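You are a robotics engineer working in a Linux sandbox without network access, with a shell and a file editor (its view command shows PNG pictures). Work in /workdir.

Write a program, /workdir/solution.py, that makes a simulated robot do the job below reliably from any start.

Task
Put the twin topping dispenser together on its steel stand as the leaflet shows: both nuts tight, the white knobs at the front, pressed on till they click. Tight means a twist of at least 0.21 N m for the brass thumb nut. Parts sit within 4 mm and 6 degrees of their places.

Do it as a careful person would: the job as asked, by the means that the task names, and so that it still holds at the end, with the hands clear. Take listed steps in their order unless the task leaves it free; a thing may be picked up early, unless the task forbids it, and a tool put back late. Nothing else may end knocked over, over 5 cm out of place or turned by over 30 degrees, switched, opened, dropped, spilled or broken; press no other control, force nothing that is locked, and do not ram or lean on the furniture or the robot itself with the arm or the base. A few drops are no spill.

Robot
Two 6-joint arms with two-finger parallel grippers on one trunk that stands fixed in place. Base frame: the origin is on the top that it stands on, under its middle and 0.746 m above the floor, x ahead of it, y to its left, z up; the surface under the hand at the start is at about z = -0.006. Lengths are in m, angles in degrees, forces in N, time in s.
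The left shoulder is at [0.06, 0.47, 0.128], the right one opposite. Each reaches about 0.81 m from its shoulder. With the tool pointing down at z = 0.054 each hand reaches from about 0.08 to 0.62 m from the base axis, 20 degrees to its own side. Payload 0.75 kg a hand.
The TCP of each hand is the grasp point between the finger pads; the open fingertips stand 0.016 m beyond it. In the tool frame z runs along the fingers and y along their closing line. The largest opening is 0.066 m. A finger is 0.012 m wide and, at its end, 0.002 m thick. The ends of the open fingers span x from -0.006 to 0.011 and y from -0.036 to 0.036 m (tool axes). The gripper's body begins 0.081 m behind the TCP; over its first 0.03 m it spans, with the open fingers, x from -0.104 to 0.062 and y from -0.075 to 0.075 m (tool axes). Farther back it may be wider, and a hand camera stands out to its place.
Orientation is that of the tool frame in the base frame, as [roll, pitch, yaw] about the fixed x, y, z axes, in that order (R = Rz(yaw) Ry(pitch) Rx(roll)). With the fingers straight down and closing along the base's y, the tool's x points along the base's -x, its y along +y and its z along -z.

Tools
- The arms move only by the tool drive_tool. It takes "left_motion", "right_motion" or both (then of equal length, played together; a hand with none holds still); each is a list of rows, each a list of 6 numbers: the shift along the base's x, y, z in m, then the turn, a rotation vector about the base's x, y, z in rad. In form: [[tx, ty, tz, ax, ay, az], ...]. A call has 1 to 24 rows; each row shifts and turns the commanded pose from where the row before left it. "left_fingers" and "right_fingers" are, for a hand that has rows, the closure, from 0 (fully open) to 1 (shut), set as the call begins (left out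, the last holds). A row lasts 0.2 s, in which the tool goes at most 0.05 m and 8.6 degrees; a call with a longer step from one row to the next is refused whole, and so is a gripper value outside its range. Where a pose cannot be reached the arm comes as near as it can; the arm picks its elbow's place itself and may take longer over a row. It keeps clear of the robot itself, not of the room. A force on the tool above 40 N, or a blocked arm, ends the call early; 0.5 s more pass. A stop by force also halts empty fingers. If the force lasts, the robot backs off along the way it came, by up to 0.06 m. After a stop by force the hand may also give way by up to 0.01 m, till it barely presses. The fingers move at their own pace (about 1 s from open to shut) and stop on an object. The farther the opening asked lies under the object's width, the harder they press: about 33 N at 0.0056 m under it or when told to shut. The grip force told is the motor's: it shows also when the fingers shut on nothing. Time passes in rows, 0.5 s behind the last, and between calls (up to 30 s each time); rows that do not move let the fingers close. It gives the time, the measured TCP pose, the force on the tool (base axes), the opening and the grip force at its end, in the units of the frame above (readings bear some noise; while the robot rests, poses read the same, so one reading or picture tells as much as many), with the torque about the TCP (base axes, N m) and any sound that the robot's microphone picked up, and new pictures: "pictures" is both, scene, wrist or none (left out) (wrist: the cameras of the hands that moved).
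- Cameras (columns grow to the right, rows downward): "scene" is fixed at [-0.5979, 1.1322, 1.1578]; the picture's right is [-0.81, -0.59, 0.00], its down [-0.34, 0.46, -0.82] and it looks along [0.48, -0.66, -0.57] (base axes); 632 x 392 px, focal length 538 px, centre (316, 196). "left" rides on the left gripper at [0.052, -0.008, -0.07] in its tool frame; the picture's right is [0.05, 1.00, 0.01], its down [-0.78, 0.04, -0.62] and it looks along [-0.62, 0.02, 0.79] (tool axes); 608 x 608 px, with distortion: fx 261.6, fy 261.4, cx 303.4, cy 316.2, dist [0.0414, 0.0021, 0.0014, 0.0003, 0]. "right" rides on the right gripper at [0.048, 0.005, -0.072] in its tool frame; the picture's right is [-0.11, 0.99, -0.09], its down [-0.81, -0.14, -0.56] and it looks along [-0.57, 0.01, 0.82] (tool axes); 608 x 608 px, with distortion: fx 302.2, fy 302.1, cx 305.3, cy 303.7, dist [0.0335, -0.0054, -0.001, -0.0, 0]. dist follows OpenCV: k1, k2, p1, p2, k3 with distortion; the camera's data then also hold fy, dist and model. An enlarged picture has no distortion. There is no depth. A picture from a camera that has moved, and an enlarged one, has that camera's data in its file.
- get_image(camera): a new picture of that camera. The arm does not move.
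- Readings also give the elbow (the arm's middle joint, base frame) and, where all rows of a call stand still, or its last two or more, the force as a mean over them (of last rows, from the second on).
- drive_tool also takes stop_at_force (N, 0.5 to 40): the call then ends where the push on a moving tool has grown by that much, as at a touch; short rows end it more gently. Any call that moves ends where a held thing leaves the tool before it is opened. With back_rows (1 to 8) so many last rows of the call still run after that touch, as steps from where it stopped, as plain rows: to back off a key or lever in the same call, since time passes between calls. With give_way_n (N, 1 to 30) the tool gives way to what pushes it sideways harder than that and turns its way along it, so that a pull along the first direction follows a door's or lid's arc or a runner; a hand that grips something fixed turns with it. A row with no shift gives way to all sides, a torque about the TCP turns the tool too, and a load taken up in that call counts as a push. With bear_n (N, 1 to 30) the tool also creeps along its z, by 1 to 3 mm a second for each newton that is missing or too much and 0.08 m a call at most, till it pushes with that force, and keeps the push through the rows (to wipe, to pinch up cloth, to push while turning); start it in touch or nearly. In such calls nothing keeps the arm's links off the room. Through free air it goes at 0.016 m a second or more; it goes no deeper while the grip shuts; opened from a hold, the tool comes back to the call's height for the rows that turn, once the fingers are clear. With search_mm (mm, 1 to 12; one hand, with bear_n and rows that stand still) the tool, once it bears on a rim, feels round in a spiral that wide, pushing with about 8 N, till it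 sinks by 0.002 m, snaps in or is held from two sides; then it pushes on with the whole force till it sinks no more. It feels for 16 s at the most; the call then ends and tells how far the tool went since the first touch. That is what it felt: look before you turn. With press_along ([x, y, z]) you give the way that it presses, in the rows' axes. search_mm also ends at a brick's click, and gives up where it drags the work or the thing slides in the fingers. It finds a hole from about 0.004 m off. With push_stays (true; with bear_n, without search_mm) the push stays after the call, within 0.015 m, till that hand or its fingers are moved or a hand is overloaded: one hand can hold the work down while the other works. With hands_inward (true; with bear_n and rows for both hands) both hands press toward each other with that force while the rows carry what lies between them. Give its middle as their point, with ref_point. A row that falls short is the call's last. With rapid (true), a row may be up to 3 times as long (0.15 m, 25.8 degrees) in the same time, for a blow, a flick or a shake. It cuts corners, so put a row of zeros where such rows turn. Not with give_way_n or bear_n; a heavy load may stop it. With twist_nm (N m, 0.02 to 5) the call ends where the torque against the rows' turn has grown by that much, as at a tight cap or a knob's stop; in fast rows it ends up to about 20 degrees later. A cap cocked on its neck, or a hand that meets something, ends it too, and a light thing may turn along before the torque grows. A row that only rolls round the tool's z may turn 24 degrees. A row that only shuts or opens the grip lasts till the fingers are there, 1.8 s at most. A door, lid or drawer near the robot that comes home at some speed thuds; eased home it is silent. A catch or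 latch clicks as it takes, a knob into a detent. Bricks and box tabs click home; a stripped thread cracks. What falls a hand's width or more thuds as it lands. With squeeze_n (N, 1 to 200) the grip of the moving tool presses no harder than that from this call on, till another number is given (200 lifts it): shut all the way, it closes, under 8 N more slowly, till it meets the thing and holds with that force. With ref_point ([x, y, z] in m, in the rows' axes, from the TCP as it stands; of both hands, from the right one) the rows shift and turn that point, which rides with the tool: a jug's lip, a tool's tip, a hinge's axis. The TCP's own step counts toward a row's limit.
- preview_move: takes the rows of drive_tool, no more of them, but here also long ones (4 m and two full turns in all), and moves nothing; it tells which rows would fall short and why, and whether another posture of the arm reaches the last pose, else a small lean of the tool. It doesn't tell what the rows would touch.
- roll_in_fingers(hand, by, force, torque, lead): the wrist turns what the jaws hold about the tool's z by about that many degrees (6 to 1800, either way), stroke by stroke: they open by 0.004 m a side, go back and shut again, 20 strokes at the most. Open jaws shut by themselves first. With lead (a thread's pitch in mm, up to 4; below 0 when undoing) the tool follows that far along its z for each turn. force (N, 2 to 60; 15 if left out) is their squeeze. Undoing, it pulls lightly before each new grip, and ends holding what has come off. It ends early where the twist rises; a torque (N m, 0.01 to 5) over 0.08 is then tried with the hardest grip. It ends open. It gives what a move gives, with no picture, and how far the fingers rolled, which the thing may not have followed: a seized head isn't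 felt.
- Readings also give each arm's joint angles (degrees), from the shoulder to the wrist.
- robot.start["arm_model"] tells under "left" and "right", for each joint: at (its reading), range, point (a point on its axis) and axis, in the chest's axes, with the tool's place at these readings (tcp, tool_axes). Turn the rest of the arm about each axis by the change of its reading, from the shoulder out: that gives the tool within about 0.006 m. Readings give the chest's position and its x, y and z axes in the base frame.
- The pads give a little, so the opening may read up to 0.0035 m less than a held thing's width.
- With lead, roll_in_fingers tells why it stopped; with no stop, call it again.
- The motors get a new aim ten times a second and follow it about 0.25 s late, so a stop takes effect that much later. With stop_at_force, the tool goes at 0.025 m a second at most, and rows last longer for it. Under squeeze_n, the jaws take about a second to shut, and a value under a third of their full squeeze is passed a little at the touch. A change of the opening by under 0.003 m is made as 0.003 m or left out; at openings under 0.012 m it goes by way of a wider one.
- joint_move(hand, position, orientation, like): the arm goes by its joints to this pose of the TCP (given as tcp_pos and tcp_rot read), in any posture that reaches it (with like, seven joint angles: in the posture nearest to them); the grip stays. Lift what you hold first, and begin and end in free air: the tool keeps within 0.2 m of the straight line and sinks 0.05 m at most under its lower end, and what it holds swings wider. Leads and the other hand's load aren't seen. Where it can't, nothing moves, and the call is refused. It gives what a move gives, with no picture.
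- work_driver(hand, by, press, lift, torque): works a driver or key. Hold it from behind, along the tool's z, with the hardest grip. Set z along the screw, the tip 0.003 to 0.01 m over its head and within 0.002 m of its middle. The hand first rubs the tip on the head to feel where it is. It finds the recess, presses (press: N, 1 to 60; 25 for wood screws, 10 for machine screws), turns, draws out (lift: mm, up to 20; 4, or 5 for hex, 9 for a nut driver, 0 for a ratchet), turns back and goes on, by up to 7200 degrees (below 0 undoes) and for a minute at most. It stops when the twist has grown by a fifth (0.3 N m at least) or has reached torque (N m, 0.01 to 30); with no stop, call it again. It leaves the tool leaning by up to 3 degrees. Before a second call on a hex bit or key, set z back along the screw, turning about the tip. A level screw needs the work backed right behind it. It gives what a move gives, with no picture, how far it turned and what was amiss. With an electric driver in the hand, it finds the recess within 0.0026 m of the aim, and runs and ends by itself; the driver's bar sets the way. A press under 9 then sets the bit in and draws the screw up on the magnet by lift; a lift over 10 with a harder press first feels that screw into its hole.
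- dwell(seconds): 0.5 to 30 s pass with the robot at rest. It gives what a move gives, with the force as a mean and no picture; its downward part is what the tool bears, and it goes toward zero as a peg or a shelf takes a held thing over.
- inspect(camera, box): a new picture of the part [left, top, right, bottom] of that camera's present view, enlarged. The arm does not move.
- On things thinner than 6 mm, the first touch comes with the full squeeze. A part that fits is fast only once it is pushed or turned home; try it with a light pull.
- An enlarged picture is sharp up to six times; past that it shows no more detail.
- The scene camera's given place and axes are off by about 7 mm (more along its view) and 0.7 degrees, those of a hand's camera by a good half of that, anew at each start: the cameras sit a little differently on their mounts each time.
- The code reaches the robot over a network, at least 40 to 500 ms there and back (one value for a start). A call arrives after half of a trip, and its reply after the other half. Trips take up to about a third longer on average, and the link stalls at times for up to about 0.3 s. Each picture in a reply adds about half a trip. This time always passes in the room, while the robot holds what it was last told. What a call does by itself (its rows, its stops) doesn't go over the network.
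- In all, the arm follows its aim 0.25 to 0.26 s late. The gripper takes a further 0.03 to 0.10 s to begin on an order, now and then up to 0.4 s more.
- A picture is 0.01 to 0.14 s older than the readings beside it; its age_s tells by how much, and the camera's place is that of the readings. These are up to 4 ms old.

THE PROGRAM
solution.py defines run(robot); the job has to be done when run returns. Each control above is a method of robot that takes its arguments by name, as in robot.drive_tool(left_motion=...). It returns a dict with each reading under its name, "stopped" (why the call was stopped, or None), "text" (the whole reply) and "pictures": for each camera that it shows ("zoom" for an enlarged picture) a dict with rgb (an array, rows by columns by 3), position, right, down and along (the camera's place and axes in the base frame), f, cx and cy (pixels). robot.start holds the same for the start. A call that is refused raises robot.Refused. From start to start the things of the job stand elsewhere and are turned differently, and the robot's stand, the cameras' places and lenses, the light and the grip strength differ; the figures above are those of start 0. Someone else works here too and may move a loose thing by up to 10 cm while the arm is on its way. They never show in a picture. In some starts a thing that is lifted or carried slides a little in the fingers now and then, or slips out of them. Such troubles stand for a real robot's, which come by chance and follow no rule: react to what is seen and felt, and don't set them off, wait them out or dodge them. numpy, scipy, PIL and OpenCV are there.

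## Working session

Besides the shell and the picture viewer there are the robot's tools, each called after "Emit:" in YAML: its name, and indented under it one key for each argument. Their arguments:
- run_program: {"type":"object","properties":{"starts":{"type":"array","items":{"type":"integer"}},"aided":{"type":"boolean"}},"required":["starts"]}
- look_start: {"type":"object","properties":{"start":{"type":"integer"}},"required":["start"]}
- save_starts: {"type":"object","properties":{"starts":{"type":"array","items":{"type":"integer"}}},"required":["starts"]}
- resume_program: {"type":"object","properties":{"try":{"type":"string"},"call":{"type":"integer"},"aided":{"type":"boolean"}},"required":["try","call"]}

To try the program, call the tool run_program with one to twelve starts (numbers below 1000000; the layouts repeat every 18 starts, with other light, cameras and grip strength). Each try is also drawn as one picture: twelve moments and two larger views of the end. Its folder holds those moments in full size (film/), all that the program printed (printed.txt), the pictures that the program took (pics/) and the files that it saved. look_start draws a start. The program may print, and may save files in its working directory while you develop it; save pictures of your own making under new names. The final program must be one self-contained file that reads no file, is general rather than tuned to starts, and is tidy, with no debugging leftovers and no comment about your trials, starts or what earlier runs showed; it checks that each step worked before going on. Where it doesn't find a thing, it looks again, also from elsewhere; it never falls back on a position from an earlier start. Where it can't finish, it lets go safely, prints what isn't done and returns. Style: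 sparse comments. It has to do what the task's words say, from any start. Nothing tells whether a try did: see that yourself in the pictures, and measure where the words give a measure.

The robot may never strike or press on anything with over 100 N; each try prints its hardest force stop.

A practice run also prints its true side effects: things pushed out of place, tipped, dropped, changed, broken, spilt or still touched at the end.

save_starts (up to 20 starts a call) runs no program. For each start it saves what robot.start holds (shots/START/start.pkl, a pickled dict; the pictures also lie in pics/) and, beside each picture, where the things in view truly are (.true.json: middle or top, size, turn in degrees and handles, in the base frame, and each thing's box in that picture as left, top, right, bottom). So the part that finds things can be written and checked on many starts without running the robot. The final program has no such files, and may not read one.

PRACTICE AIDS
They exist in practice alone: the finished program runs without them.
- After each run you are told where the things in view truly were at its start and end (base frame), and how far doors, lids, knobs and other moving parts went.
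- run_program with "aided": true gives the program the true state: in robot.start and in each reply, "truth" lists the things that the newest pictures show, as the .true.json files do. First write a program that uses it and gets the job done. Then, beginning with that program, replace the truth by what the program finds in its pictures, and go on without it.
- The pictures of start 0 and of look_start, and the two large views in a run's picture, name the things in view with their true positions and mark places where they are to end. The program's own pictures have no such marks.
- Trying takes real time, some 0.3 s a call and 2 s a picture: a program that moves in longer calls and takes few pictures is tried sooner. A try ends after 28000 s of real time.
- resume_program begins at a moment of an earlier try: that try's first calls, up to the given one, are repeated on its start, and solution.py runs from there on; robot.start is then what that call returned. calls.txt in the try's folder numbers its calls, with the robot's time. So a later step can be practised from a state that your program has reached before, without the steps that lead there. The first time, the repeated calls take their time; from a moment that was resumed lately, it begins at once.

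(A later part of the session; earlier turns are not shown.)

```bash
cd /workdir && cat src/10_geom.py src/20_views.py src/30_shapes.py
```

```text
"""Assembles the twin topping dispenser: dish, bridge, nuts, chutes, wheels, hoppers, knobs, lids."""
import collections
import copy
import functools
import itertools

import cv2
import numpy as np
from scipy.sparse import csr_matrix
from scipy.sparse.csgraph import dijkstra
from scipy.spatial import ConvexHull
from scipy.spatial.transform import Rotation

MM = 1e-3
DEG = np.pi / 180


class Failed(Exception):
    """A step did not work."""


class Lost(Failed):
    """A body is not where it was thought to be."""

    def __init__(self, body, how):
        super().__init__(f"a {body.kind} {how}")
        self.body = body


# ---------------------------------------------------------------- poses

def shift(x=0.0, y=0.0, z=0.0):
    T = np.eye(4)
    T[:3, 3] = x, y, z
    return T


def turn(x=0.0, y=0.0, z=0.0):
    T = np.eye(4)
    T[:3, :3] = cv2.Rodrigues(np.array([x, y, z], float))[0]
    return T


def inv(T):
    out = np.eye(4)
    out[:3, :3] = T[:3, :3].T
    out[:3, 3] = -T[:3, 3] @ T[:3, :3]
    return out


def apply(T, points):
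    return np.asarray(points) @ T[:3, :3].T + T[:3, 3]


def between(A, B):
    """Shift and rotation vector that lead from pose A to pose B."""
    return np.r_[B[:3, 3] - A[:3, 3], Rotation.from_matrix(B[:3, :3] @ A[:3, :3].T).as_rotvec()]


def stepped(T, step):
    out = turn(*step[3:6]) @ T
    out[:3, 3] = T[:3, 3] + step[:3]
    return out


def apart(A, B):
    step = between(A, B)
    return norm(step[:3]), norm(step[3:])


def heading(T):
    return np.arctan2(T[1, 0], T[0, 0])


def direction(bearing, rise):
    return np.array([np.cos(bearing) * np.cos(rise), np.sin(bearing) * np.cos(rise), np.sin(rise)])


def norm(v):
    return np.sqrt(np.sum(np.square(v), axis=-1))


def unit(v):
    return v / np.maximum(norm(v), 1e-12)[..., None]


UP = np.array([0.0, 0.0, 1.0])
DOWN = turn(y=np.pi)


# ---------------------------------------------------------------- arm model

UPPER_ARM = np.array([0.0595, 0.0, 0.3])
FOREARM = 0.3
WRIST_TO_TCP = 0.1997
JOINT_LOW = np.array([-168, -98, 20, -168, 12, -168]) * DEG
JOINT_HIGH = np.array([168, 67, 170, 168, 122, 168]) * DEG
JOINT_MARGIN = np.array([6, 6, 16, 6, 7, 6]) * DEG
# spread of the joint offsets, of the camera's pose on its bracket and of the pose of the arm's foot
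ERROR_SPREAD = np.r_[np.array([0.7, 0.7, 0.7, 2, 2, 4]) * DEG, np.repeat([4 * MM, 0.3 * DEG, 2 * MM, 0.2 * DEG], 3)]


def read_pose(reply, side):
    T = shift(*reply[side + "_tcp_pos"])
    T[:3, :3] = Rotation.from_euler("xyz", reply[side + "_tcp_rot"], degrees=True).as_matrix()
    return T


def camera_pose(picture):
    T = shift(*picture["position"])
    u, _, v = np.linalg.svd(np.array([picture["right"], picture["down"], picture["along"]]).T)
    T[:3, :3] = u @ v
    return T


class Chain:
    """Kinematics of one arm, with the errors of its joint readings and of its camera's place."""

    def __init__(self, side, start):
        self.side = side
        model = start["arm_model"][side]
        self.shoulder = np.add(model["point"][1], start["chest position"])
        self.out = np.sign(self.shoulder[1])
        mirrored = np.sign(model["axis"][0][2])
        self.signs = np.array([mirrored, 1, 1, mirrored, 1, mirrored])
        self.bracket = inv(read_pose(start, side)) @ camera_pose(start["pictures"][side])
        self.set_errors(np.zeros(18))

    def set_errors(self, errors):
        self.errors, self.offsets = errors, errors[:6]
        self.mount = stepped(self.bracket, errors[6:12])
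        self.foot = stepped(shift(*self.shoulder), errors[12:]) @ shift(*-self.shoulder)

    def actual(self, q):
        """Where the tool truly is at these joint readings."""
        return self.foot @ self.forward(q + self.offsets)

    def readings(self, T):
        """The joint readings at which the tool truly has this pose."""
        return self.inverse(inv(self.foot) @ T) - self.offsets

    def frames(self, q):
        upper = shift(*self.shoulder) @ turn(z=q[0]) @ turn(y=q[1])
        fore = upper @ shift(*UPPER_ARM) @ turn(y=q[2])
        wrist = fore @ shift(z=FOREARM) @ turn(z=q[3])
        return upper, fore, wrist, wrist @ turn(y=q[4]) @ turn(z=q[5]) @ shift(z=WRIST_TO_TCP)

    def forward(self, q):
        return self.frames(q)[3]

    def jacobian(self, q, point):
        upper, fore, wrist, tool = (T[:3] for T in self.frames(q))
        axes = np.array([[0, 0, 1], upper[:, 1], fore[:, 1], fore[:, 2], wrist[:, 1], tool[:, 2]])
        pivots = np.array([upper[:, 3]] * 2 + [fore[:, 3]] + [wrist[:, 3]] * 3)
        return np.r_[np.cross(axes, point - pivots).T, axes.T]

    def inverse(self, T):
        """Joint angles for tool poses; the arm is stretched toward a pose that is too far."""
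        w = T[..., :3, 3] - T[..., :3, 2] * WRIST_TO_TCP - self.shoulder
        length, kink = norm(UPPER_ARM), np.arctan2(UPPER_ARM[0], UPPER_ARM[2])
        bend = np.arccos(np.clip((norm(w) ** 2 - length ** 2 - FOREARM ** 2) / (2 * length * FOREARM), -1, 1))
        q0 = np.arctan2(w[..., 1], w[..., 0])
        q1 = (np.arctan2(norm(w[..., :2]), w[..., 2]) - kink
              - np.arctan2(FOREARM * np.sin(bend), length + FOREARM * np.cos(bend)))
        level = (T[..., 0, :3] + 1j * T[..., 1, :3]) * np.exp(-1j * q0)[..., None]
        pitched = (T[..., 2, :3] + 1j * level.real) * np.exp(-1j * (q1 + bend + kink))[..., None]
        x, y, z = pitched.imag, level.imag, pitched.real
        return np.stack([q0, q1, bend + kink, np.arctan2(y[..., 2], x[..., 2]),
                         np.arccos(np.clip(z[..., 2], -1, 1)), np.arctan2(z[..., 1], -z[..., 0])], -1)

    def strain(self, T):
        """How awkward tool poses are for the arm; infinite where they are out of reach."""
        q = self.readings(T)
        leeway = np.minimum(q - JOINT_LOW, JOINT_HIGH - q)
        cost = 3 * np.exp(-leeway / JOINT_MARGIN).sum(-1) + norm(q[..., [3, 5]] / 2.5) ** 2
        return np.where(leeway.min(-1) > 2 * DEG, cost, np.inf)
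# ---------------------------------------------------------------- pictures and self-calibration

TOP_X, TOP_Y = (-0.10, 0.76), (-0.64, 0.64)
CELL = 2 * MM


class View:
    """A hand camera's picture, with the state of both arms when it was taken."""

    def __init__(self, picture, arm, arms, reply):
        self.rgb = np.ascontiguousarray(picture["rgb"])
        self.size = np.array(self.rgb.shape[1::-1])
        self.focal = np.array([picture["f"], picture.get("fy", picture["f"])])
        self.centre = np.array([picture["cx"], picture["cy"]]) - 0.5
        self.dist = np.array(picture.get("dist", np.zeros(5)), float)
        self.arm = arm
        self.joints = {a: a.inverse(read_pose(reply, a.side)) for a in arms}
        self.joints[arm] = arm.inverse(camera_pose(picture) @ inv(arm.bracket))
        self.widths = {a: reply[a.side + "_gripper_width"] for a in arms}
        self.tones = blur(32 * np.sqrt(self.rgb.astype(np.float32) + 20), 0.6)
        self.grain = 1.3 * float(np.median(norm(self.tones[::3, 2::3] - self.tones[::3, :-2:3]))) + 0.5
        self.field = None
        self.place()

    def place(self):
        self.tools = {a: a.actual(q) for a, q in self.joints.items()}
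        self.pose = self.tools[self.arm] @ self.arm.mount
        self.fingers = robot_mask(self)
        self.links = [body for a in self.joints
                      for body in robot_bodies(a, self.joints[a], self.widths[a])[3 * (a is self.arm):]]

    def seen_from(self, pose):
        other = copy.copy(self)
        other.pose = pose
        return other

    @property
    def eye(self):
        return self.pose[:3, 3]

    def project(self, points):
        c = (points - self.eye) @ self.pose[:3, :3]
        depth = np.maximum(c[..., 2], 1e-3)
        x, y = c[..., 0] / depth, c[..., 1] / depth
        k1, k2, p1, p2, _ = self.dist
        r2 = np.minimum(x * x + y * y, 4.5)
        gain = 1 + k1 * r2 + k2 * r2 * r2 + np.clip(2 * (p1 * y + p2 * x), -0.1, 0.1)
        return np.stack([x * gain + p2 * r2, y * gain + p1 * r2], -1) * self.focal + self.centre

    def shows(self, pixels, margin=0):
        return ((pixels >= margin) & (pixels <= self.size - 1 - margin)).all(-1)

    def pixel_size(self, point):
        return max((point - self.eye) @ self.pose[:3, 2], 0.02) / self.focal[0]


def sample(image, pixels):
    pixels = np.clip(pixels, -9999, 9999).astype(np.float32)
    return cv2.remap(image, pixels[..., 0], pixels[..., 1], cv2.INTER_LINEAR, borderMode=cv2.BORDER_REPLICATE)


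def blur(image, sigma):
    return cv2.GaussianBlur(image, (0, 0), sigma)


def level_grid(z, cell=CELL, xs=TOP_X, ys=TOP_Y):
    x, y = np.meshgrid(np.arange(*xs, cell), np.arange(*ys, cell), indexing="ij")
    return np.stack([x, y, np.full_like(x, z)], -1)


def top_texture(view, table):
    """The table's faint pattern as seen from above, and where this view shows it."""
    grid = level_grid(table)
    pixels = view.project(grid)
    height, distance = view.eye[2] - table, norm(grid - view.eye)
    grey = np.log(view.rgb.astype(np.float32).mean(2) + 5)
    flat = sample(blur(grey, max(0.3, 0.45 * CELL * view.focal[0] / height)), pixels)
    pattern = blur(flat, 0.8) - blur(flat, 2.5)
    usable = view.shows(pixels, 2) & (sample(view.fingers, pixels) == 0)
    usable &= (np.abs(pattern) < 0.06) & (height > 0.4 * distance) & (distance < 0.7)
    usable = cv2.erode(usable.astype(np.float32), np.ones((5, 5)))
    return pattern * usable, usable


def vertex_offset(before, peak, after):
    return 0.5 * (before - after) / np.minimum(before - 2 * peak + after, -1e-9)


def texture_matches(views, table, reach):
    """Pairs of rays from two views that meet at the same spot of the table."""
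    half, stride = 11, 16
    textures = [top_texture(v, table) for v in views]
    cover = np.array([cv2.blur(usable, (2 * half + 1,) * 2)[::stride, ::stride] for _, usable in textures])
    grid, wide, matches = level_grid(table), half + reach, []
    for a, b in itertools.product(range(3, cover.shape[1] - 3), range(3, cover.shape[2] - 3)):
        row, col = a * stride, b * stride
        for i, j in itertools.combinations(np.flatnonzero(cover[:, a, b] > 0.85), 2):
            patch = textures[i][0][row - half:row + half + 1, col - half:col + half + 1]
            field = textures[j][0][row - wide:row + wide + 1, col - wide:col + wide + 1]
            fit = cv2.matchTemplate(field, patch, cv2.TM_CCOEFF_NORMED)
            _, best, _, (u, v) = cv2.minMaxLoc(fit)
            if 0.66 < best < 0.9999 and 0 < min(u, v) and max(u, v) < 2 * reach:
                move = [v - reach + vertex_offset(*fit[v - 1:v + 2, u]), u - reach + vertex_offset(*fit[v, u - 1:u + 2]), 0]
                matches.append(np.r_[i, j, apply(inv(views[i].pose), grid[row, col]),
                                     apply(inv(views[j].pose), grid[row, col] + CELL * np.array(move))])
    return np.array(matches).reshape(-1, 8)


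def calibration_step(views, arms, table, matches, scatter):
    poses = np.array([v.pose for v in views])
    effect = np.zeros((len(views), 6, 37))
    for i, v in enumerate(views):
        first = 18 * arms.index(v.arm)
        effect[i, :, first:first + 6] = v.arm.jacobian(v.joints[v.arm] + v.arm.offsets, v.eye)
        effect[i, :, first + 6:first + 12] = np.kron(np.eye(2), v.tools[v.arm][:3, :3])
        effect[i, :, first + 12:first + 18] = np.eye(6)
        effect[i, :3, first + 15:first + 18] = np.cross(np.eye(3), v.eye - v.arm.shoulder).T
    effect[:, 2, 36] = -1
    gap, slope = 0, 0
    for k, sign in enumerate((1, -1)):
        i = matches[:, k].astype(int)
        ray = np.einsum("nab,nb->na", poses[i, :3, :3], matches[:, 2 + 3 * k:5 + 3 * k])
        ray *= ((table - poses[i, 2, 3]) / ray[:, 2])[:, None]
        slide = np.concatenate([np.tile(np.eye(2), (len(i), 1, 1)), -(ray[:, :2] / ray[:, 2:])[..., None]], 2)
        gap = gap + sign * (poses[i, :2, 3] + ray[:, :2])
        slope = slope + sign * np.concatenate([slide, np.cross(ray[:, None], slide)], 2) @ effect[i]
    weight = np.repeat(1 / (1 + (norm(gap) / scatter) ** 2) ** 2, 2) / max(scatter, 2 * MM) ** 2
    slope = slope.reshape(-1, 37)
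    stiffness = np.r_[ERROR_SPREAD, ERROR_SPREAD, 0.02] ** -2
    state = np.r_[arms[0].errors, arms[1].errors, table]
    state -= np.linalg.solve(slope.T * weight @ slope + np.diag(stiffness),
                             slope.T @ (weight * gap.ravel()) + stiffness * state)
    arms[0].set_errors(state[:18])
    arms[1].set_errors(state[18:36])
    for v in views:
        v.place()
    return state[36], int((norm(gap) < MM).sum())


def calibrate(views, arms, table=0.0):
    """Finds the arms' errors and the table's height from the table's pattern; also counts the spots that agree."""
    agreeing = 0
    for reach, scatters in ((30, (60, 30, 15, 8, 4, 2)), (12, (10, 4, 2, 1)), (3, (1, 1))):
        matches = texture_matches(views, table, reach)
        for scatter in scatters if len(matches) else ():
            table, agreeing = calibration_step(views, arms, table, matches, scatter * MM)
    return table, agreeing
# ---------------------------------------------------------------- shapes

class Solid:
    """A convex body between two rings of corners, given in mm."""

    def __init__(self, low, high):
        self.rings = np.array([low, high], float) * MM

    def moved(self, T):
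        return Solid(*apply(T, self.rings) / MM)

    def planes(self):
        """Outward planes: the sides, then the two ends."""
        low, high = self.rings
        normals = np.r_[np.cross(np.roll(high, -1, 0) - low, high - np.roll(low, -1, 0)),
                        np.cross(self.rings, np.roll(self.rings, -1, 1)).sum(1)]
        normals /= norm(normals)[:, None]
        corners = self.rings.reshape(-1, 3)
        normals *= np.sign(np.sum(normals * (np.r_[low, self.rings[:, 0]] - corners.mean(0)), 1))[:, None]
        return np.c_[normals, -(corners @ normals.T).max(0)]

    def edges(self):
        """Start, end and the normals of the two faces of each edge."""
        low, high = self.rings
        normals = self.planes()[:, :3]
        sides = normals[:-2]
        ends = [(ring, np.roll(ring, -1, 0), sides, np.tile(n, (len(ring), 1))) for ring, n in zip(self.rings, normals[-2:])]
        return np.concatenate([np.stack(e, 1) for e in ends + [(low, high, sides, np.roll(sides, 1, 0))]])


def span(extent):
    return extent if np.ndim(extent) else (-extent, extent)


def rectangle(x, y, z):
    (x0, x1), (y0, y1) = span(x), span(y)
    return [(x0, y0, z), (x1, y0, z), (x1, y1, z), (x0, y1, z)]


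def rounded(x, y, z, radius):
    return [(sx * (x - radius) + radius * np.cos(a), sy * (y - radius) + radius * np.sin(a), z)
            for k, (sx, sy) in enumerate(((1, 1), (-1, 1), (-1, -1), (1, -1)))
            for a in (k + np.linspace(0, 1, 5)) * np.pi / 2]


def circle(radius, z, y=0.0):
    return [(radius * np.cos(a), y + radius * np.sin(a), z) for a in np.arange(24) * np.pi / 12]


def box(x, y, z):
    return Solid(*(rectangle(x, y, end) for end in span(z)))


def rod(radius, z, y=0.0):
    return Solid(*(circle(radius, end, y) for end in span(z)))


def hole(radius, z, facing, y=0.0, T=np.eye(4)):
    """The rim of a round hole in a face, as edges."""
    ring = apply(T, np.array(circle(radius, z, y)) * MM)
    normal = np.tile(T[:3, 2] * facing, (len(ring), 1))
    return np.stack([ring, np.roll(ring, -1, 0), normal, normal], 1)


def paired(*solids):
    return list(solids) + [s.moved(turn(z=np.pi)) for s in solids]


class Shape:
    """A union of solids, with points along the edges that a camera can see."""

    def __init__(self, solids, holes=(), scale=1.0, spacing=MM):
        self.solids = [Solid(*s.rings * scale / MM) for s in solids]
        planes = [s.planes() for s in self.solids]
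        self.planes = np.concatenate(planes)
        self.starts = np.cumsum([0] + [len(p) for p in planes[:-1]])
        self.corners = np.concatenate([s.rings.reshape(-1, 3) for s in self.solids])
        self.low, self.high = self.corners.min(0), self.corners.max(0)
        self.middle = (self.low + self.high) / 2
        self.radius = norm(self.corners - self.middle).max()
        self.edges = np.concatenate([s.edges() for s in self.solids] + [h * [[scale], [scale], [1], [1]] for h in holes])
        counts = np.ceil(norm(self.edges[:, 1] - self.edges[:, 0]) / spacing).astype(int)
        which = np.repeat(np.arange(len(counts)), counts)
        share = np.concatenate([(np.arange(n) + 0.5) / n for n in counts])
        a, b, n1, n2 = self.edges[which].transpose(1, 0, 2)
        points = a + (b - a) * share[:, None]
        bend = np.sum(n1 * n2, 1)
        beside = [self.depth(points + 0.12 * MM * d) < 0 for d in (unit(n1 - n2) + n1 / 4, unit(n2 - n1) + n2 / 4, unit(n1 + n2))]
        filled = np.sum(beside, 0)
        real = np.where(bend > 0.9, ~beside[2], (filled == 0) | (filled == 2))
        self.which, self.share = which[real], share[real]
        self.points, self.tangents = points[real], unit(b - a)[real]
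        self.normals = np.stack([n1, n2])[:, real]
        self.smooth = ((bend > 0.9) & (bend < 0.9999))[real]
        self.lengths = (norm(b - a) / counts[which])[real]
        pool = np.r_[self.corners[ConvexHull(self.corners).vertices], self.points]
        self.sparse = pool[np.unique(np.round(pool / (self.radius / 14 + MM)), axis=0, return_index=True)[1]]

    def depth(self, points):
        """Roughly the distance of points from the shape; below zero inside it."""
        heights = points @ self.planes[:, :3].T + self.planes[:, 3]
        return np.maximum.reduceat(heights, self.starts, axis=1).min(1)

    def hides(self, eye, points):
        """For each point and solid, whether the solid lies on the line of sight."""
        far = points @ self.planes[:, :3].T + self.planes[:, 3] + 0.08 * MM
        near = self.planes[:, :3] @ eye + self.planes[:, 3] + 0.08 * MM
        fall = near - far
        crossing = near / np.where(np.abs(fall) < 1e-12, 1e-12, fall)
        enters = np.maximum.reduceat(np.where(fall >= 0, crossing, 0), self.starts, axis=1)
        leaves = np.minimum.reduceat(np.where(fall < 0, crossing, 1), self.starts, axis=1)
        return np.maximum(enters, 0) < np.minimum(leaves, 1)

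    def facing(self, eye):
        front = np.sum(self.normals * (eye - self.points), 2) > 0
        return np.flatnonzero(np.where(self.smooth, front[0] != front[1], front.any(0)))
```

```bash
cd /workdir && cat src/32_parts.py src/35_robot.py src/40_fit.py
```

```text
# ---------------------------------------------------------------- the dispenser's parts, in mm
# In a part's frame x runs from front to back, y along the bridge and z up.

ALONG_X = turn(y=np.pi / 2)
POST_Y, POST_TOP, STUD_TOP, WINDOW_Y = 125, 105, 125, 50


def wall(*rings):
    """A closed wall from its outer bottom, outer top, inner top and inner bottom ring."""
    rings = np.array(rings, float)
    return [Solid(rings[:, i - 1], rings[:, i]) for i in range(rings.shape[1])]


def bar(length, y, z, radius):
    """A bar along x with rounded edges."""
    ends = (rounded(np.ptp(z) / 2, np.ptp(span(y)) / 2, end, radius) for end in span(length))
    return Solid(*ends).moved(shift(0, np.mean(span(y)) * MM, np.mean(z) * MM) @ ALONG_X)


def stand_solids():
    across = turn(z=np.pi / 2)
    plate = [bar(56.3, 139.4, (0, 13.5), 3.1), bar(136.3, 59.4, (0, 13.5), 3.1).moved(across)]
    ribs = paired(bar(69.7, (29.5, 33.3), (11, 17), 0.9).moved(across), bar(23.6, (86.5, 90.5), (11, 17), 0.9))
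    post = [rod(7, (13, 103.4), POST_Y), Solid(circle(7, 103.4, POST_Y), circle(5.8, POST_TOP, POST_Y))]
    stud = [rod(3.95, (POST_TOP, 124), POST_Y), Solid(circle(3.95, 124, POST_Y), circle(2.9, STUD_TOP, POST_Y))]
    return plate + ribs + paired(*post, *stud), []


def dish_solids():
    floor = Solid(rounded(24, 81.6, 0, 5.5), rounded(24, 81.6, 2.8, 5.5))
    return [floor] + wall(rounded(26.2, 83.8, 0, 7.5), rounded(28, 85.2, 20, 7.5),
                          rounded(25.8, 83, 20, 5.5), rounded(24, 81.6, 0, 5.5)), []


def bridge_solids():
    z = (0.15, 7.85)
    holes = [hole(4.6, end, facing, y) for y in (-POST_Y, POST_Y) for end, facing in zip(z, (-1, 1))]
    return [box(15.6, 31.4, z)] + paired(box((15.6, 27.9), 139.7, z), box(15.6, (68.6, 139.7), z)), holes


def nut_solids():
    solids = [rod(14.8, (4, 15.2)), Solid(circle(14.8, 15.2), circle(14, 16)), rod(9, (0, 4))]
    return solids, [hole(4.3, 16, 1), hole(4.3, 0, -1)]


def notched_tube(z, beside_notch):
    return paired(box(23, (25, 28), z), box((20, 23), (6.8, 25), z), box((20, 23), (-25, -6.8), z),
                  box((20, 23), 6.8, beside_notch))


def chute_solids():
    floor = paired(box(20, (15, 25), (24, 27)), box((12, 20), 15, (24, 27)))
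    spout = paired(box(15, (15, 18), (0, 24)), box((12, 15), 15, (0, 24)))
    return notched_tube((24, 54), (24, 46.5)) + floor + spout, []


def wheel_solids():
    paddles = [box(1, 22.5, 18).moved(turn(z=k * np.pi / 3)) for k in range(3)]
    shaft = [rod(6, (-44.5, 26)), Solid(circle(4.6, -46), circle(6, -44.5)), rod(9.9, 18)]
    return [s.moved(ALONG_X) for s in shaft + paddles], []


def hopper_solids():
    tabs = paired(box(20, (28.5, 31.5), (0, 18)), box((23.5, 26.5), (11, 25), (0, 18)),
                  box((23.5, 26.5), (-25, -11), (0, 18)))
    funnel = wall(rectangle(23, 28, 36), rectangle(48, 28, 66), rectangle(45, 25, 66), rectangle(20, 25, 36))
    top = paired(box(48, (25, 28), (66, 125)), box((45, 48), 25, (66, 125)))
    return notched_tube((10, 36), (15.5, 36)) + tabs + funnel + top, []


def knob_solids():
    solids = [rod(17.2, (-11, 13)), Solid(circle(15.2, -13), circle(17.2, -11))]
    return [s.moved(ALONG_X) for s in solids], [hole(7.75, 13, 1, T=ALONG_X)]


def lid_solids():
    return [box(43.7, 23.7, (0, 8)), box(49, 29, (8, 12)), box(18.5, 6, (12, 28))], []


def leaflet_solids():
    return [Solid(rectangle(94, 205, 0), rectangle((55, 58), 205, 259))], []


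SOLIDS = {"stand": stand_solids, "dish": dish_solids, "bridge": bridge_solids, "nut": nut_solids,
          "chute": chute_solids, "wheel": wheel_solids, "hopper": hopper_solids, "knob": knob_solids,
          "lid": lid_solids, "leaflet": leaflet_solids}


@functools.lru_cache(maxsize=64)
def shape_of(kind, scale):
    return Shape(*SOLIDS[kind](), scale)
FINGER = Shape([Solid(rectangle((-3, 6.3), (0, 2), 16), rectangle((-18, 26), (1, 19), -39)),
                Solid(rectangle((-18, 28), (1, 21), -39), rectangle((-21, 31), (1.5, 24), -48)),
                box((-21, 30), (1.5, 25), (-82, -48))])
PALM = Shape([box((-24, 28), 76, (-114, -80)), box((25, 66), 18, (-102, -76)), box(24, 28, (-215, -114)),
              box((-106, -20), 36, (-148, -100))])
LINK = Shape([box(28, 32, (-30, 325))])
FOOT = Shape([box((-200, 105), 108, (-10, 20)), rod(75, (20, 170))])
POLE = Shape([rod(54, (-10, 40)), Solid(circle(48, 40), circle(38, 92)),
              Solid(rectangle((-25, 22), 22, 92), rectangle((-330, -130), 30, 800))])


def robot_bodies(arm, joints, width):
    """Shapes and poses of the fingers, the palm, the forearm and the upper arm."""
    upper, fore, _, tool = (arm.foot @ T for T in arm.frames(joints + arm.offsets))
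    return hand_bodies(tool, width) + [(LINK, fore), (LINK, upper)]


def hand_bodies(tool, width):
    return [(FINGER, tool @ shift(y=width / 2)), (FINGER, tool @ np.diag([1, -1, 1, 1]) @ shift(y=width / 2)), (PALM, tool)]


def robot_mask(view):
    """Where the camera's own fingers fill its picture."""
    mask = np.zeros(view.rgb.shape[:2], np.uint8)
    for shape, pose in hand_bodies(view.tools[view.arm], view.widths[view.arm])[:2]:
        points = apply(pose, shape.points)
        pixels = view.project(points[(points - view.eye) @ view.pose[:3, 2] > 0.01])
        cv2.fillConvexPoly(mask, cv2.convexHull(pixels.astype(np.int32)), 1)
    grow = 2 * int(0.014 * view.focal[0]) + 1
    return cv2.dilate(mask, np.ones((grow, grow), np.uint8))
# ---------------------------------------------------------------- fitting shapes to edges

class Body:
    """A shape with a pose: in the base frame or, while an arm or another body holds it, in that one's frame."""

    def __init__(self, kind, shape, pose):
        self.kind, self.shape, self.pose = kind, shape, pose
        self.holder, self.agreement = None, 0.0

    @property
    def placed(self):
        return self.holder.placed @ self.pose if self.holder else self.pose

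    def frame(self, view):
        return self.holder.pose_in(view) if self.holder else np.eye(4)

    def pose_in(self, view):
        return self.frame(view) @ self.pose

    def hand_to(self, holder):
        self.pose, self.holder = inv(holder.placed) @ self.placed if holder else self.placed, holder

    def stack(self):
        """This body and those that it rests on."""
        return [self] + (self.holder.stack() if isinstance(self.holder, Body) else [])


def hidden(eye, points, blockers):
    """Which points lie behind one of the (shape, pose) pairs."""
    out = np.zeros(len(points), bool)
    rays = points - eye
    for shape, pose in blockers:
        middle = apply(pose, shape.middle) - eye
        nearest = np.clip(rays @ middle / np.sum(rays * rays, 1), 0, 1)[:, None] * rays
        near = np.flatnonzero(~out & (norm(nearest - middle) < shape.radius))
        if len(near):
            back = inv(pose)
            out[near] = shape.hides(apply(back, eye), apply(back, points[near])).any(1)
    return out


class Outline:
    """The edge points of a body that a view shows, and the picture's edges beside each."""

    def __init__(self, view, body, others=(), gap=3.5):
        self.view, self.body = view, body
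        shape, pose = body.shape, body.pose_in(view)
        eye = apply(inv(pose), view.eye)
        index = shape.facing(eye)
        points = apply(pose, shape.points[index])
        pixels = view.project(points)
        along = view.project(apply(pose, shape.points[index] + shape.tangents[index] * 1e-4)) - pixels
        run = np.cumsum(norm(along) * shape.lengths[index] / 1e-4) // gap
        keep = np.flatnonzero((np.diff(run, prepend=-1) > 0) & view.shows(pixels, 5))
        if len(keep):
            keep = keep[sample(view.fingers, pixels[None, keep])[0] == 0]
            keep = keep[~shape.hides(eye, shape.points[index[keep]]).any(1)]
            blockers = [(b.shape, b.pose_in(view)) for b in others if b is not body] + view.links
            keep = keep[~hidden(view.eye, points[keep], blockers)]
        self.index, self.pixels, self.along = index[keep], pixels[keep], unit(along[keep])
        self.across = self.along[:, ::-1] * [1, -1]
        self.pixel_size = view.pixel_size(apply(pose, shape.middle))

    def __len__(self):
        return len(self.index)

    def search(self, reach):
        """Finds the edges within so many pixels: their offsets across the outline, and their clearness from 0 to 1."""
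        steps = np.arange(-reach - 2, reach + 3)
        spots = (self.pixels[:, None, None] + self.along[:, None, None] * np.arange(-2.4, 3, 1.6)[:, None, None]
                 + self.across[:, None, None] * steps[:, None])
        strips = sample(self.view.tones, spots.reshape(len(self), -1, 2)).reshape(len(self), 4, -1, 3).mean(1)
        slope = norm(strips[:, 2:] - strips[:, :-2])
        before, here, after = slope[:, :-2], slope[:, 1:-1], slope[:, 2:]
        strongest = cv2.dilate(slope, np.ones((1, 7)))[:, 1:-1]
        peak = (here > before) & (here >= after) & (here > 0.3 * strongest)
        strength = np.maximum(here - self.view.grain, 0) * peak
        self.clearness = strength / (strength + 2 * self.view.grain + 4)
        self.offsets = steps[2:-2] + np.clip(vertex_offset(before, here, after), -0.5, 0.5)
        return self

    def points(self):
        return apply(self.body.pose_in(self.view), self.body.shape.points[self.index])

    def misses(self, tolerance):
        """Each point's distance to its likeliest edge, in pixels, and that edge's weight."""
        moved = np.sum((self.view.project(self.points()) - self.pixels) * self.across, 1)
        gaps = self.offsets - moved[:, None]
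        likely = self.clearness * np.exp(-0.5 * (gaps / tolerance) ** 2)
        best = np.arange(len(self)), likely.argmax(1)
        return gaps[best], likely[best]

    def gradients(self):
        points = self.points()
        moved = self.view.project(points[:, None] + np.eye(3) * 1e-5) - self.view.project(points)[:, None]
        return np.sum(moved * self.across[:, None], 2) / 1e-5


VIEW_SPREAD = np.repeat([0.7 * MM, 0.12 * DEG], 3)
LYING = np.array([20 * MM, 20 * MM, 0.7 * MM, 0.05 * DEG, 0.05 * DEG, 20 * DEG])


def fit(spreads, views, others=(), start=3 * MM, end=0.3 * MM, steady=True):
    """Moves bodies till their outlines lie on the pictures' edges.

    Each body is tied to its present pose by its spread, given in the base frame. Unless the views are steady they are
    corrected as well, which makes the bodies' poses exact relative to each other.
    """
    bodies = list(spreads)
    stations = {}
    for view in views:
        stations.setdefault(view.joints[view.arm].round(3).tobytes(), []).append(view)
    stiffness = np.concatenate(list(spreads.values()) + [VIEW_SPREAD * (1e-3 if steady else 1)] * len(stations)) ** -2
    state = np.zeros(len(stiffness))
    for tolerance in np.geomspace(start, end, int(np.log2(start / end) * 1.3) + 2):
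        outlines = []
        for (j, station), body in itertools.product(enumerate(stations.values(), len(bodies)), bodies):
            stack = [b for b in body.stack() if b in spreads]
            columns = np.concatenate([6 * i + np.arange(6) for i in [j, *map(bodies.index, stack)]])
            for outline in filter(None, (Outline(view, body, others) for view in station)):
                width = np.clip(tolerance / outline.pixel_size, 0.8, 16)
                outlines.append((outline.search(int(3 * width) + 2), width, stack, columns))
        for _ in range(4):
            normal, pull = np.diag(stiffness), -stiffness * state
            for outline, width, stack, columns in outlines:
                view, points, slope = outline.view, outline.points(), outline.gradients()
                miss, weight = outline.misses(width)
                pivots = [view.eye] + [b.pose_in(view)[:3, 3] for b in stack]
                effect = np.hstack([np.c_[slope, np.cross(points - pivot, slope)] for pivot in pivots])
                effect[:, :6] *= -1
                weighted = effect.T * weight / (1.5 * width) ** 2
                normal[np.ix_(columns, columns)] += weighted @ effect
                pull[columns] += weighted @ miss
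            steps = np.linalg.solve(normal, pull)
            state += steps
            steps = steps.reshape(-1, 6)
            for body, step in zip(bodies, steps):
                body.pose = inv(body.frame(views[-1])) @ stepped(body.pose_in(views[-1]), step)
            for station, step in zip(stations.values(), steps[len(bodies):]):
                for view in station:
                    view.pose = stepped(view.pose, step)


def agreement(body, views, others=(), tolerance=0.6 * MM):
    """How much of a body's outline lies on edges of the pictures, from 0 to 1."""
    weights = [np.zeros(15)]
    for outline in filter(None, (Outline(view, body, others) for view in views)):
        width = np.clip(tolerance / outline.pixel_size, 0.9, 4)
        weights.append(outline.search(int(3 * width)).misses(width)[1])
    return np.concatenate(weights).mean()


def best_views(body, views, others, count):
    shown = np.array([len(Outline(view, body, others)) for view in views])
    return [views[i] for i in np.argsort(-shown)[:count] if shown[i] > 0.25 * shown.max()]
```

```bash
cd /workdir && cat src/45_find.py src/60_motion.py
```

```text
# ---------------------------------------------------------------- finding things on the table

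COUNTS = {"stand": 1, "bridge": 1, "leaflet": 1, "dish": 1, "wheel": 2, "nut": 2, "knob": 2, "lid": 2, "chute": 2, "hopper": 2}
# brightness, redness and blueness against the table's, each with its spread
COLOURS = {"table": ((0, 0, 0), (0.25, 0.04, 0.035)),
           "stand": ((0.45, 0.1, 0.08), (0.35, 0.09, 0.09)),
           "leaflet": ((0.3, 0.09, 0.05), (0.3, 0.09, 0.09)),
           "knob": ((0.55, 0.11, 0.08), (0.25, 0.09, 0.09)),
           "bridge": ((-0.4, -0.04, 0.4), (0.45, 0.15, 0.12)),
           "dish": ((-0.75, 0.09, 0.12), (0.45, 0.09, 0.09)),
           "lid": ((-0.6, 0.09, 0.12), (0.45, 0.09, 0.09)),
           "chute": ((-0.65, 0.05, 0.13), (0.45, 0.09, 0.09)),
           "hopper": ((-0.25, 0.05, 0.12), (0.3, 0.07, 0.07)),
           "wheel": ((-0.45, 1.05, 0.1), (0.5, 0.25, 0.22)),
           "nut": ((-0.3, 0.28, -0.8), (0.4, 0.22, 0.22))}
SURE = 0.36
HEIGHTS = {"bridge": 11.3, "wheel": 20, "knob": 22}


def top_colours(views, table):
    """The table and what lies on it, seen from above in the terms of COLOURS; not a number where no view shows it."""
    grid, layers = level_grid(table + 18 * MM), []
    for view in views:
        pixels = view.project(grid)
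        seen = view.shows(pixels, 2) & (sample(view.fingers, pixels) == 0) & (view.eye[2] - table > 0.5 * norm(grid - view.eye))
        layer = np.log(sample(view.rgb, pixels).astype(np.float32) + 8)
        if seen.any():
            green = layer[seen] @ [-1, 2, -1]
            layer -= np.median(layer[seen][green >= np.quantile(green, 0.3)], 0)
        layers.append(np.where(seen[..., None], layer, np.nan))
    layers = np.sort(layers, 0)
    median = np.take_along_axis(layers, (np.isfinite(layers).sum(0, keepdims=True) - 1) // 2, 0)[0]
    colours = median @ np.array([[1 / 3, 1, 0], [1 / 3, -1, -1], [1 / 3, 0, 1]])
    colours[..., 0] = np.maximum(colours[..., 0], -0.9)
    return colours


def table_area(colours):
    bare = cv2.morphologyEx(np.uint8(norm(colours / COLOURS["table"][1]) < 2), cv2.MORPH_OPEN, np.ones((5, 5)))
    patches = cv2.findContours(bare, cv2.RETR_EXTERNAL, cv2.CHAIN_APPROX_SIMPLE)[0]
    inner = [p for p in patches if cv2.contourArea(p) > 300 and np.abs(TOP_Y[0] + CELL * p[..., 0]).min() < 0.45]
    top = cv2.fillConvexPoly(np.zeros_like(bare), cv2.convexHull(np.concatenate(inner)), 1) if inner else bare
    return cv2.dilate(top, np.ones((15, 15)))


def likeness(colours, kind):
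    own, table = (np.exp(-0.5 * norm((colours - COLOURS[k][0]) / COLOURS[k][1]) ** 2) for k in (kind, "table"))
    return np.nan_to_num(own / (own + table + 0.1)).astype(np.float32)


def stamp(image, corners, origin, value):
    """Fills the ground under these corners in a map of the table."""
    cells = np.round((corners[:, :2] - origin) / CELL).astype(np.int32)
    return cv2.fillConvexPoly(image, cv2.convexHull(cells[:, ::-1].copy()), value)


def spots(like, shape, count):
    """The places and headings where a map of likeness best has this shape."""
    corners = shape.corners[shape.corners[:, 2] < 0.045]
    half = int(norm(corners[:, :2]).max() / CELL) + 6
    best, headings = np.full(like.shape, -1.0), np.zeros(like.shape)
    for angle in np.arange(-90, 90, 3 if shape.radius > 0.07 else 15) * DEG:
        inside = stamp(np.zeros((2 * half + 1,) * 2, np.float32), apply(turn(z=angle), corners), -half * CELL, 1)
        around = cv2.dilate(inside, np.ones((9, 9))) - inside
        score = cv2.filter2D(like, -1, inside / inside.sum() - 0.6 * around / around.sum(), borderType=cv2.BORDER_CONSTANT)
        best, headings = np.maximum(best, score), np.where(score > best, angle, headings)
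    grid = level_grid(0)
    for _ in range(count):
        peak = np.unravel_index(best.argmax(), best.shape)
        if best[peak] < 0.12:
            return
        yield grid[peak][:2], headings[peak]
        best[norm(grid - grid[peak]) < 0.035] = -1


def edge_field(view):
    """The picture's edges as their doubled directions, spread over a few pixels."""
    if view.field is None:
        dx, dy = (cv2.Sobel(view.tones, cv2.CV_32F, *order, scale=0.25) for order in ((1, 0), (0, 1)))
        doubled = np.stack([(dx * dx - dy * dy).sum(2), 2 * (dx * dy).sum(2)], -1)
        slope = np.sqrt(norm(doubled))
        strength = np.maximum(slope - view.grain, 0)
        clearness = strength / (cv2.dilate(strength, np.ones((5, 5))) + 2 * view.grain + 4)
        view.field = blur(unit(doubled) * clearness[..., None], 1.0)
    return view.field


def slide(body, views, reach):
    """Shifts a body over the table to where its outline best meets the edges, and tells how well."""
    steps = np.arange(-reach, reach + MM, 2 * MM)
    shifts = np.stack(np.meshgrid(steps, steps), -1).reshape(-1, 2).astype(np.float32)
    total, count = np.zeros(len(shifts)), 10
    for view in views:
        outline = Outline(view, body, gap=6)
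        if outline:
            points = outline.points()[:, None]
            motion = (view.project(points + np.eye(3)[:2] * MM) - view.project(points)).astype(np.float32) / MM
            x, y = outline.across.T
            field = sample(edge_field(view), outline.pixels[:, None].astype(np.float32) + shifts @ motion)
            total += np.einsum("psk,kp->s", field, np.float32([x * x - y * y, 2 * x * y]))
            count += len(outline)
    body.pose = shift(*shifts[total.argmax()]) @ body.pose
    return total.max() / count


def headings_to_try(kind, shape, guess):
    if kind in ("stand", "bridge", "dish", "leaflet"):
        return guess + np.arange(-5, 6) * DEG
    whole = {"nut": DEG, "wheel": 2 * np.pi, "knob": 2 * np.pi}.get(kind, np.pi)
    return np.arange(0, whole, 5 * MM / norm(shape.high[:2]))


def match(kind, shape, poses, views, others, reach):
    """The body that fits best from these rough poses."""
    trials = [Body(kind, shape, pose) for pose in poses]
    views = best_views(trials[0], views, others, 7)
    if not views:
        return trials[0]
    trials = sorted(trials, key=lambda body: -slide(body, views[:4], reach))[:4]
    for body in trials:
        fit({body: LYING}, views, others, 2 * MM, 0.5 * MM)
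        body.agreement = agreement(body, views, others)
    return max(trials, key=lambda body: body.agreement)


def find(kind, count, scale, table, colours, views, others, fixtures):
    """Up to so many bodies of a kind that are not among the others."""
    shape, like = shape_of(kind, scale), likeness(colours, kind)
    if kind != "leaflet":
        like *= table_area(colours)
    for taken, pose in fixtures + [(b.shape, b.placed) for b in others]:
        corners = apply(pose, taken.corners)
        if corners[:, 2].min() < table + 0.045:
            stamp(like, corners[corners[:, 2] < table + 0.045], (TOP_X[0], TOP_Y[0]), 0)
    found = []
    for place, guess in spots(like, shape, 14):
        level = shift(*place, table + HEIGHTS.get(kind, 0) * MM * scale)
        if len(found) < count and all(apart(level, b.pose)[0] > 0.75 * shape.radius for b in found):
            poses = [level @ turn(z=angle) for angle in headings_to_try(kind, shape, guess)]
            body = match(kind, shape, poses, views, others + found, np.clip(shape.radius / 3, 0.014, 0.04))
            if body.agreement > SURE and all(apart(body.pose, b.pose)[0] > 0.025 for b in others + found):
                found.append(body)
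    return found


def rough_scale(kinds, table, colours, views):
    """The scale that these kinds of large things share."""
    scales = np.arange(0.89, 1.135, 0.01).round(2)
    scores = np.zeros(len(scales))
    for kind in kinds:
        shape = shape_of(kind, 1.0)
        for place, guess in spots(likeness(colours, kind), shape, 1):
            level = shift(*place, table + HEIGHTS.get(kind, 0) * MM)
            trials = [Body(kind, shape, level @ turn(z=angle)) for angle in headings_to_try(kind, shape, guess)]
            near = best_views(trials[0], views, [], 4)
            pose = max(trials, key=lambda body: slide(body, near, 0.036)).pose
            scores += [slide(Body(kind, shape_of(kind, scale), pose), near, 0.036) for scale in scales]
    return scales[scores.argmax()]


def growth(bodies, views, others):
    """By what factor the pictures show these bodies larger than their shapes."""
    moment, weight = 0.0, 1e-9
    for body, view in itertools.product(bodies, views):
        outline = Outline(view, body, others)
        if outline:
            miss, trust = outline.search(5).misses(2)
            effect = np.sum(outline.gradients() * (outline.points() - body.pose[:3, 3]), 1)
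            moment, weight = moment + trust @ (effect * miss), weight + trust @ effect ** 2
    return 1 + moment / weight
# ---------------------------------------------------------------- moving the arms

OPENING = 0.066
FINGERTIP = 0.016
PARKED = (0.32, 0.44, 0.27, 10)
ROWS_PER_CALL = 24
STILL = [0.0] * 6
ROW_LIMIT = np.array([0.045, 7.5 * DEG])
FRICTION_LAG = np.array([0.11, 0.5, 0.3, 0.03, 0.06, 0.03]) * DEG
STIFFNESS = np.array([43, 265, 227, 78, 37, 10.4])
GRAVITY_LAG = np.array([0, -0.58, -0.24, 0, -0.33, 0]) * DEG


class Arm(Chain):
    """One arm's present state."""

    def __init__(self, side, start):
        super().__init__(side, start)
        self.held = None
        self.rising = np.zeros(6, bool)
        self.read(start)
        self.reset_aim()

    def read(self, reply):
        self.q = self.inverse(read_pose(reply, self.side))
        self.width = reply[self.side + "_gripper_width"]
        self.force = np.array(reply[self.side + "_force"])

    @property
    def tool(self):
        return self.actual(self.q)

    placed = tool

    def pose_in(self, view):
        return view.tools[self]

    def posture(self, x, y, z, inward, pitch=0, roll=0):
        """Joint angles for a hand pose on this arm's own side, with angles in degrees."""
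        lean = turn(y=-pitch * DEG) @ turn(x=-self.out * roll * DEG)
        return self.inverse(shift(x, self.out * y, z) @ turn(z=-self.out * inward * DEG) @ lean @ DOWN)

    def line(self, goal, start=None):
        """Joint angles along a straight way of the tool."""
        start = self.tool if start is None else start
        count = int(max(np.array(apart(start, goal)) / [0.025, 6 * DEG])) + 1
        return [self.readings(stepped(start, between(start, goal) * (k + 1) / count)) for k in range(count)]

    def paced(self, path, pace):
        """The path cut into steps of one row each, eased at both ends."""
        steps = []
        for a, b in zip([self.q] + list(path), path):
            speeds = [self.jacobian(q, self.forward(q)[:3, 3]) @ (b - a) for q in np.linspace(a, b, 5)]
            count = int((norm(np.reshape(speeds, (5, 2, 3))) / ROW_LIMIT).max() / pace) + 1
            steps += list(np.linspace(a, b, count + 1)[1:])
        if len(steps) > 2:
            steps = [(self.q * 2 + steps[0]) / 3] + steps[:-1] + [(steps[-2] + 3 * steps[-1]) / 4, steps[-1]]
        return steps + steps[-1:]

    def rows(self, steps):
        """Rows that take the joints through these readings, aiming past each by what the joint lags behind."""
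        rows, q, aims = [], self.q, self.inverse(self.aim)
        for step in steps:
            moving = np.abs(step - q) > 1e-6
            self.rising = np.where(moving, step > q, self.rising)
            aims = np.where(moving, step + self.lag, aims)
            row = between(self.aim, self.forward(aims))
            row /= max(1, (norm(row.reshape(2, 3)) / ROW_LIMIT).max() / 1.1)
            rows.append(row.round(7).tolist())
            q, self.aim = step, stepped(self.aim, row)
        return rows

    def rows_to(self, aims, count):
        row = between(self.aim, self.forward(aims)) / count
        self.aim = self.forward(aims)
        return [row.tolist()] * count

    @property
    def lag(self):
        return np.where(self.rising, self.lags[1], self.lags[0])

    def learn(self, start, goal):
        """Corrects the lags by how far a move through free air fell short."""
        short = np.clip(goal - self.q, -DEG, DEG) * (np.abs(goal - start) > 1e-6)
        self.lags += short * np.where([~self.rising, self.rising], 0.7, [0.4, 0.3, 0.4, 0.6, 0.6, 0.6])

    def reset_aim(self):
        self.lags = GRAVITY_LAG + np.outer([-1, 1], FRICTION_LAG)
        self.aim = self.forward(self.q + self.lag)


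def gap_between(first, second, enough):
    """About how far two (shape, pose) pairs are apart, if that is less than enough."""
    gap = enough
    for (shape, pose), (other, other_pose) in ((first, second), (second, first)):
        T = inv(other_pose) @ pose
        middle = apply(T, shape.middle)
        if norm(middle - np.clip(middle, other.low, other.high)) > shape.radius + enough:
            break
        points = apply(T, shape.sparse)
        outside = norm(points - np.clip(points, other.low, other.high))
        if outside.min() < gap:
            near = outside < gap
            gap = min(gap, np.maximum(other.depth(points[near]), np.where(outside[near] > 0, outside[near], -1)).min())
    return gap


class Rig:
    """The robot and what it knows of the things around it."""

    def __init__(self, robot):
        self.robot, self.reply = robot, robot.start
        self.arms = [Arm(side, robot.start) for side in ("left", "right")]
        self.table, self.scale = 0.0, 1.0
        self.bodies = []
        self.fixtures = [(POLE, np.eye(4))] + [(FOOT, shift(*a.shoulder[:2])) for a in self.arms]

    def other(self, arm):
        return self.arms[arm is self.arms[0]]

    def call(self, tool, **arguments):
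        self.reply = getattr(self.robot, tool)(**arguments)
        for arm in self.arms:
            arm.read(self.reply)
        return self.reply

    def play(self, rows, opening=None, **options):
        """Plays rows for each arm named. Tells why it was stopped, if it was."""
        count = max(map(len, rows.values()))
        for first in range(0, count, ROWS_PER_CALL):
            for arm, own in rows.items():
                options[arm.side + "_motion"] = (own + [STILL] * count)[first:min(count, first + ROWS_PER_CALL)]
                if opening is not None:
                    options[arm.side + "_fingers"] = float(np.clip(1 - opening / OPENING, 0, 1))
            if self.call("drive_tool", **options)["stopped"]:
                for arm in rows:
                    arm.reset_aim()
                break
        return self.reply["stopped"]

    def drive(self, paths, pace=0.8, touching=False, **options):
        starts = {arm: arm.q for arm in paths}
        stopped = self.play({arm: arm.rows(arm.paced(path, pace)) for arm, path in paths.items()}, **options)
        if not stopped and not touching:
            for arm, path in paths.items():
                arm.learn(starts[arm], path[-1])
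        return stopped

    def clearance(self, arm, q, width=None, skip=(), pieces=slice(4), enough=0.03):
        """The least gap between an arm, with what it holds, and everything else."""
        moving = robot_bodies(arm, q, arm.width if width is None else width)[pieces]
        if arm.held and arm.held not in skip:
            moving.append((arm.held.shape, arm.actual(q) @ arm.held.pose))
        other = self.other(arm)
        standing = [(b.shape, b.placed) for b in self.bodies if b not in skip and b.holder is not arm] + self.fixtures
        if other not in skip:
            standing += robot_bodies(other, other.q, other.width)
        gap = min(enough, min(apply(pose, shape.corners)[:, 2].min() for shape, pose in moving) - self.table)
        for pair in itertools.product(moving, standing):
            if gap > 0:
                gap = gap_between(*pair, gap)
        return gap

    def route(self, arm, goal, caution=1.0):
        """A free path of joint angles to the goal: straight if it can be, else over or around things."""
        ends = [(arm.actual(q)[:3, 3], 0.7 * self.clearance(arm, q)) for q in (arm.q, goal)]

        def free(a, b):
            for q in np.linspace(a, b, int(np.abs(b - a) @ [30, 30, 25, 12, 12, 7]) + 3)[1:]:
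                point = arm.actual(q)[:3, 3]
                needed = caution * min([0.025] + [max(gap, 0) + 0.12 * norm(point - end) for end, gap in ends])
                if self.clearance(arm, q, enough=needed + MM) < needed:
                    return False
            return True

        def raised(q, height, back):
            T = shift(z=height) @ shift(-back * np.cos(q[0]), -back * np.sin(q[0])) @ arm.forward(q)
            return np.clip(arm.inverse(T), JOINT_LOW, JOINT_HIGH)

        detours = ((0.04, 0), (0.09, 0), (0.16, 0), (0.24, 0.03), (0.03, 0.08), (0.1, 0.15))
        nodes = [arm.q, goal, arm.posture(*PARKED), arm.posture(0.3, 0.25, 0.33, 40, 25)]
        nodes += [raised(q, *detour) for q in (arm.q, goal) for detour in detours]
        lengths = norm((np.array(nodes)[:, None] - nodes) * [1, 1, 0.8, 0.3, 0.3, 0.15]) + 0.01
        checked = set()
        while True:
            before = dijkstra(lengths, indices=0, return_predecessors=True)[1]
            if before[1] < 0 and caution > 0.3:
                return self.route(arm, goal, caution / 2)
            if before[1] < 0:
                raise Failed(f"the {arm.side} arm has no free way")
            way = [1]
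            while way[0]:
                way.insert(0, before[way[0]])
            for leg in zip(way, way[1:]):
                if leg not in checked and not free(nodes[leg[0]], nodes[leg[1]]):
                    lengths[leg] = 0
                    break
                checked.add(leg)
            else:
                return [nodes[i] for i in way[1:]]

    def travel(self, arm, goal, **options):
        arm.reset_aim()
        stopped = self.drive({arm: self.route(arm, goal)}, 0.6 if arm.held else 0.8, **options)
        if stopped:
            raise Failed(f"the {arm.side} arm was stopped on its way: {stopped}")

    def park(self, arm):
        if np.abs(arm.q - arm.posture(*PARKED)).max() > 5 * DEG:
            self.travel(arm, arm.posture(*PARKED))

    def view(self, arm):
        return View(self.robot.get_image(camera=arm.side)["pictures"][arm.side], arm, self.arms, self.reply)

    def close_view(self, arm, lens, point, radius):
        """An enlarged picture of the space around a point. The lens is any full view of that arm's camera."""
        lens = lens.seen_from(arm.tool @ arm.mount)
        pixels = lens.project(point + radius * np.r_[lens.pose[:3, :2].T, -lens.pose[:3, :2].T])
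        half = np.clip(np.ptp(pixels, axis=0).max() / 2, 45, 300)
        middle = np.clip(pixels.mean(0), half, lens.size - half)
        box = [int(edge) for edge in np.r_[middle - half, middle + half]]
        return View(self.robot.inspect(camera=arm.side, box=box)["pictures"]["zoom"], arm, self.arms, self.reply)

    def move(self, arm, goal, pace=0.4, **options):
        return self.drive({arm: arm.line(goal)}, pace, **options)

    def settle(self, arm, goal, tolerance, points=np.zeros((1, 3)), tries=5):
        """Corrects the tool till these points of its frame are within the tolerance, given along the base's axes."""
        for left in range(tries, -1, -1):
            miss = np.abs(apply(goal, points) - apply(arm.tool, points)).max(0)
            if (miss < tolerance).all() or not left:
                return miss
            self.move(arm, goal)

    def trim(self, arm, goal, point, radius, tolerance=0.25 * MM):
        """Trims the wrist till the shoulder alone can bring this point of the tool frame, and the heading, to the goal's.

        The joints stick and slip, so each is left alone once it is right.
        """
        for left in range(8, -1, -1):
            here = apply(arm.tool, point)
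            effect = arm.jacobian(arm.q + arm.offsets, here)[np.ix_([0, 1, 2, 5], [1, 3, 4, 5])] * [[1], [1], [1], [radius]]
            miss = np.r_[apply(goal, point) - here, between(arm.tool, goal)[5] * radius]
            change = np.linalg.solve(effect.T @ effect + 2e-5 * np.eye(4), effect.T @ miss)[1:]
            off = np.abs(change) * norm(effect.T[1:]) > tolerance * (1 + (8 - left) / 8)
            if not off.any() or not left:
                log("trim", 8 - left, change * norm(effect.T[1:]), between(goal, arm.tool))
                return
            self.drive({arm: [arm.q + np.r_[0, 0, 0, change * off]]})

    def dip(self, arm, depth):
        """Lowers the tool by the shoulder alone."""
        lever = norm(arm.tool[:2, 3] - arm.shoulder[:2])
        self.drive({arm: [arm.q + np.eye(6)[1] * depth / lever]}, 0.06, touching=True)

    def wiggle(self, arm, point, radius):
        """Leads a point round in a level spiral, out and back, by the wrist alone."""
        effect = arm.jacobian(arm.q + arm.offsets, point)[[0, 1, 5], 3:]
        share = np.linspace(0, 1, 17)[1:]
        spiral = radius * np.sin(np.pi * share) ** 0.7 * np.exp(6j * np.pi * share)
        steps = np.c_[spiral.real, spiral.imag, 0 * share] @ effect @ np.linalg.inv(effect.T @ effect + 1e-3 * np.eye(3))
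        self.drive({arm: list(arm.q + np.c_[0 * steps, steps])}, touching=True)

    def spin(self, arm, angle, step, opening, **options):
        """Sets the fingers, then rolls the hand about its axis."""
        count = int(abs(angle) / step) + 1
        row = np.r_[0, 0, 0, arm.aim[:3, 2] * angle / count].tolist()
        arm.aim = arm.aim @ turn(z=angle)
        return self.play({arm: [STILL] * 3 + [row] * count}, opening, **options)

    def set_fingers(self, arm, opening, **options):
        rows = 2 + int(abs(opening - arm.width) / 0.012)
        self.drive({arm: [arm.q] * rows}, opening=opening, **options)
```

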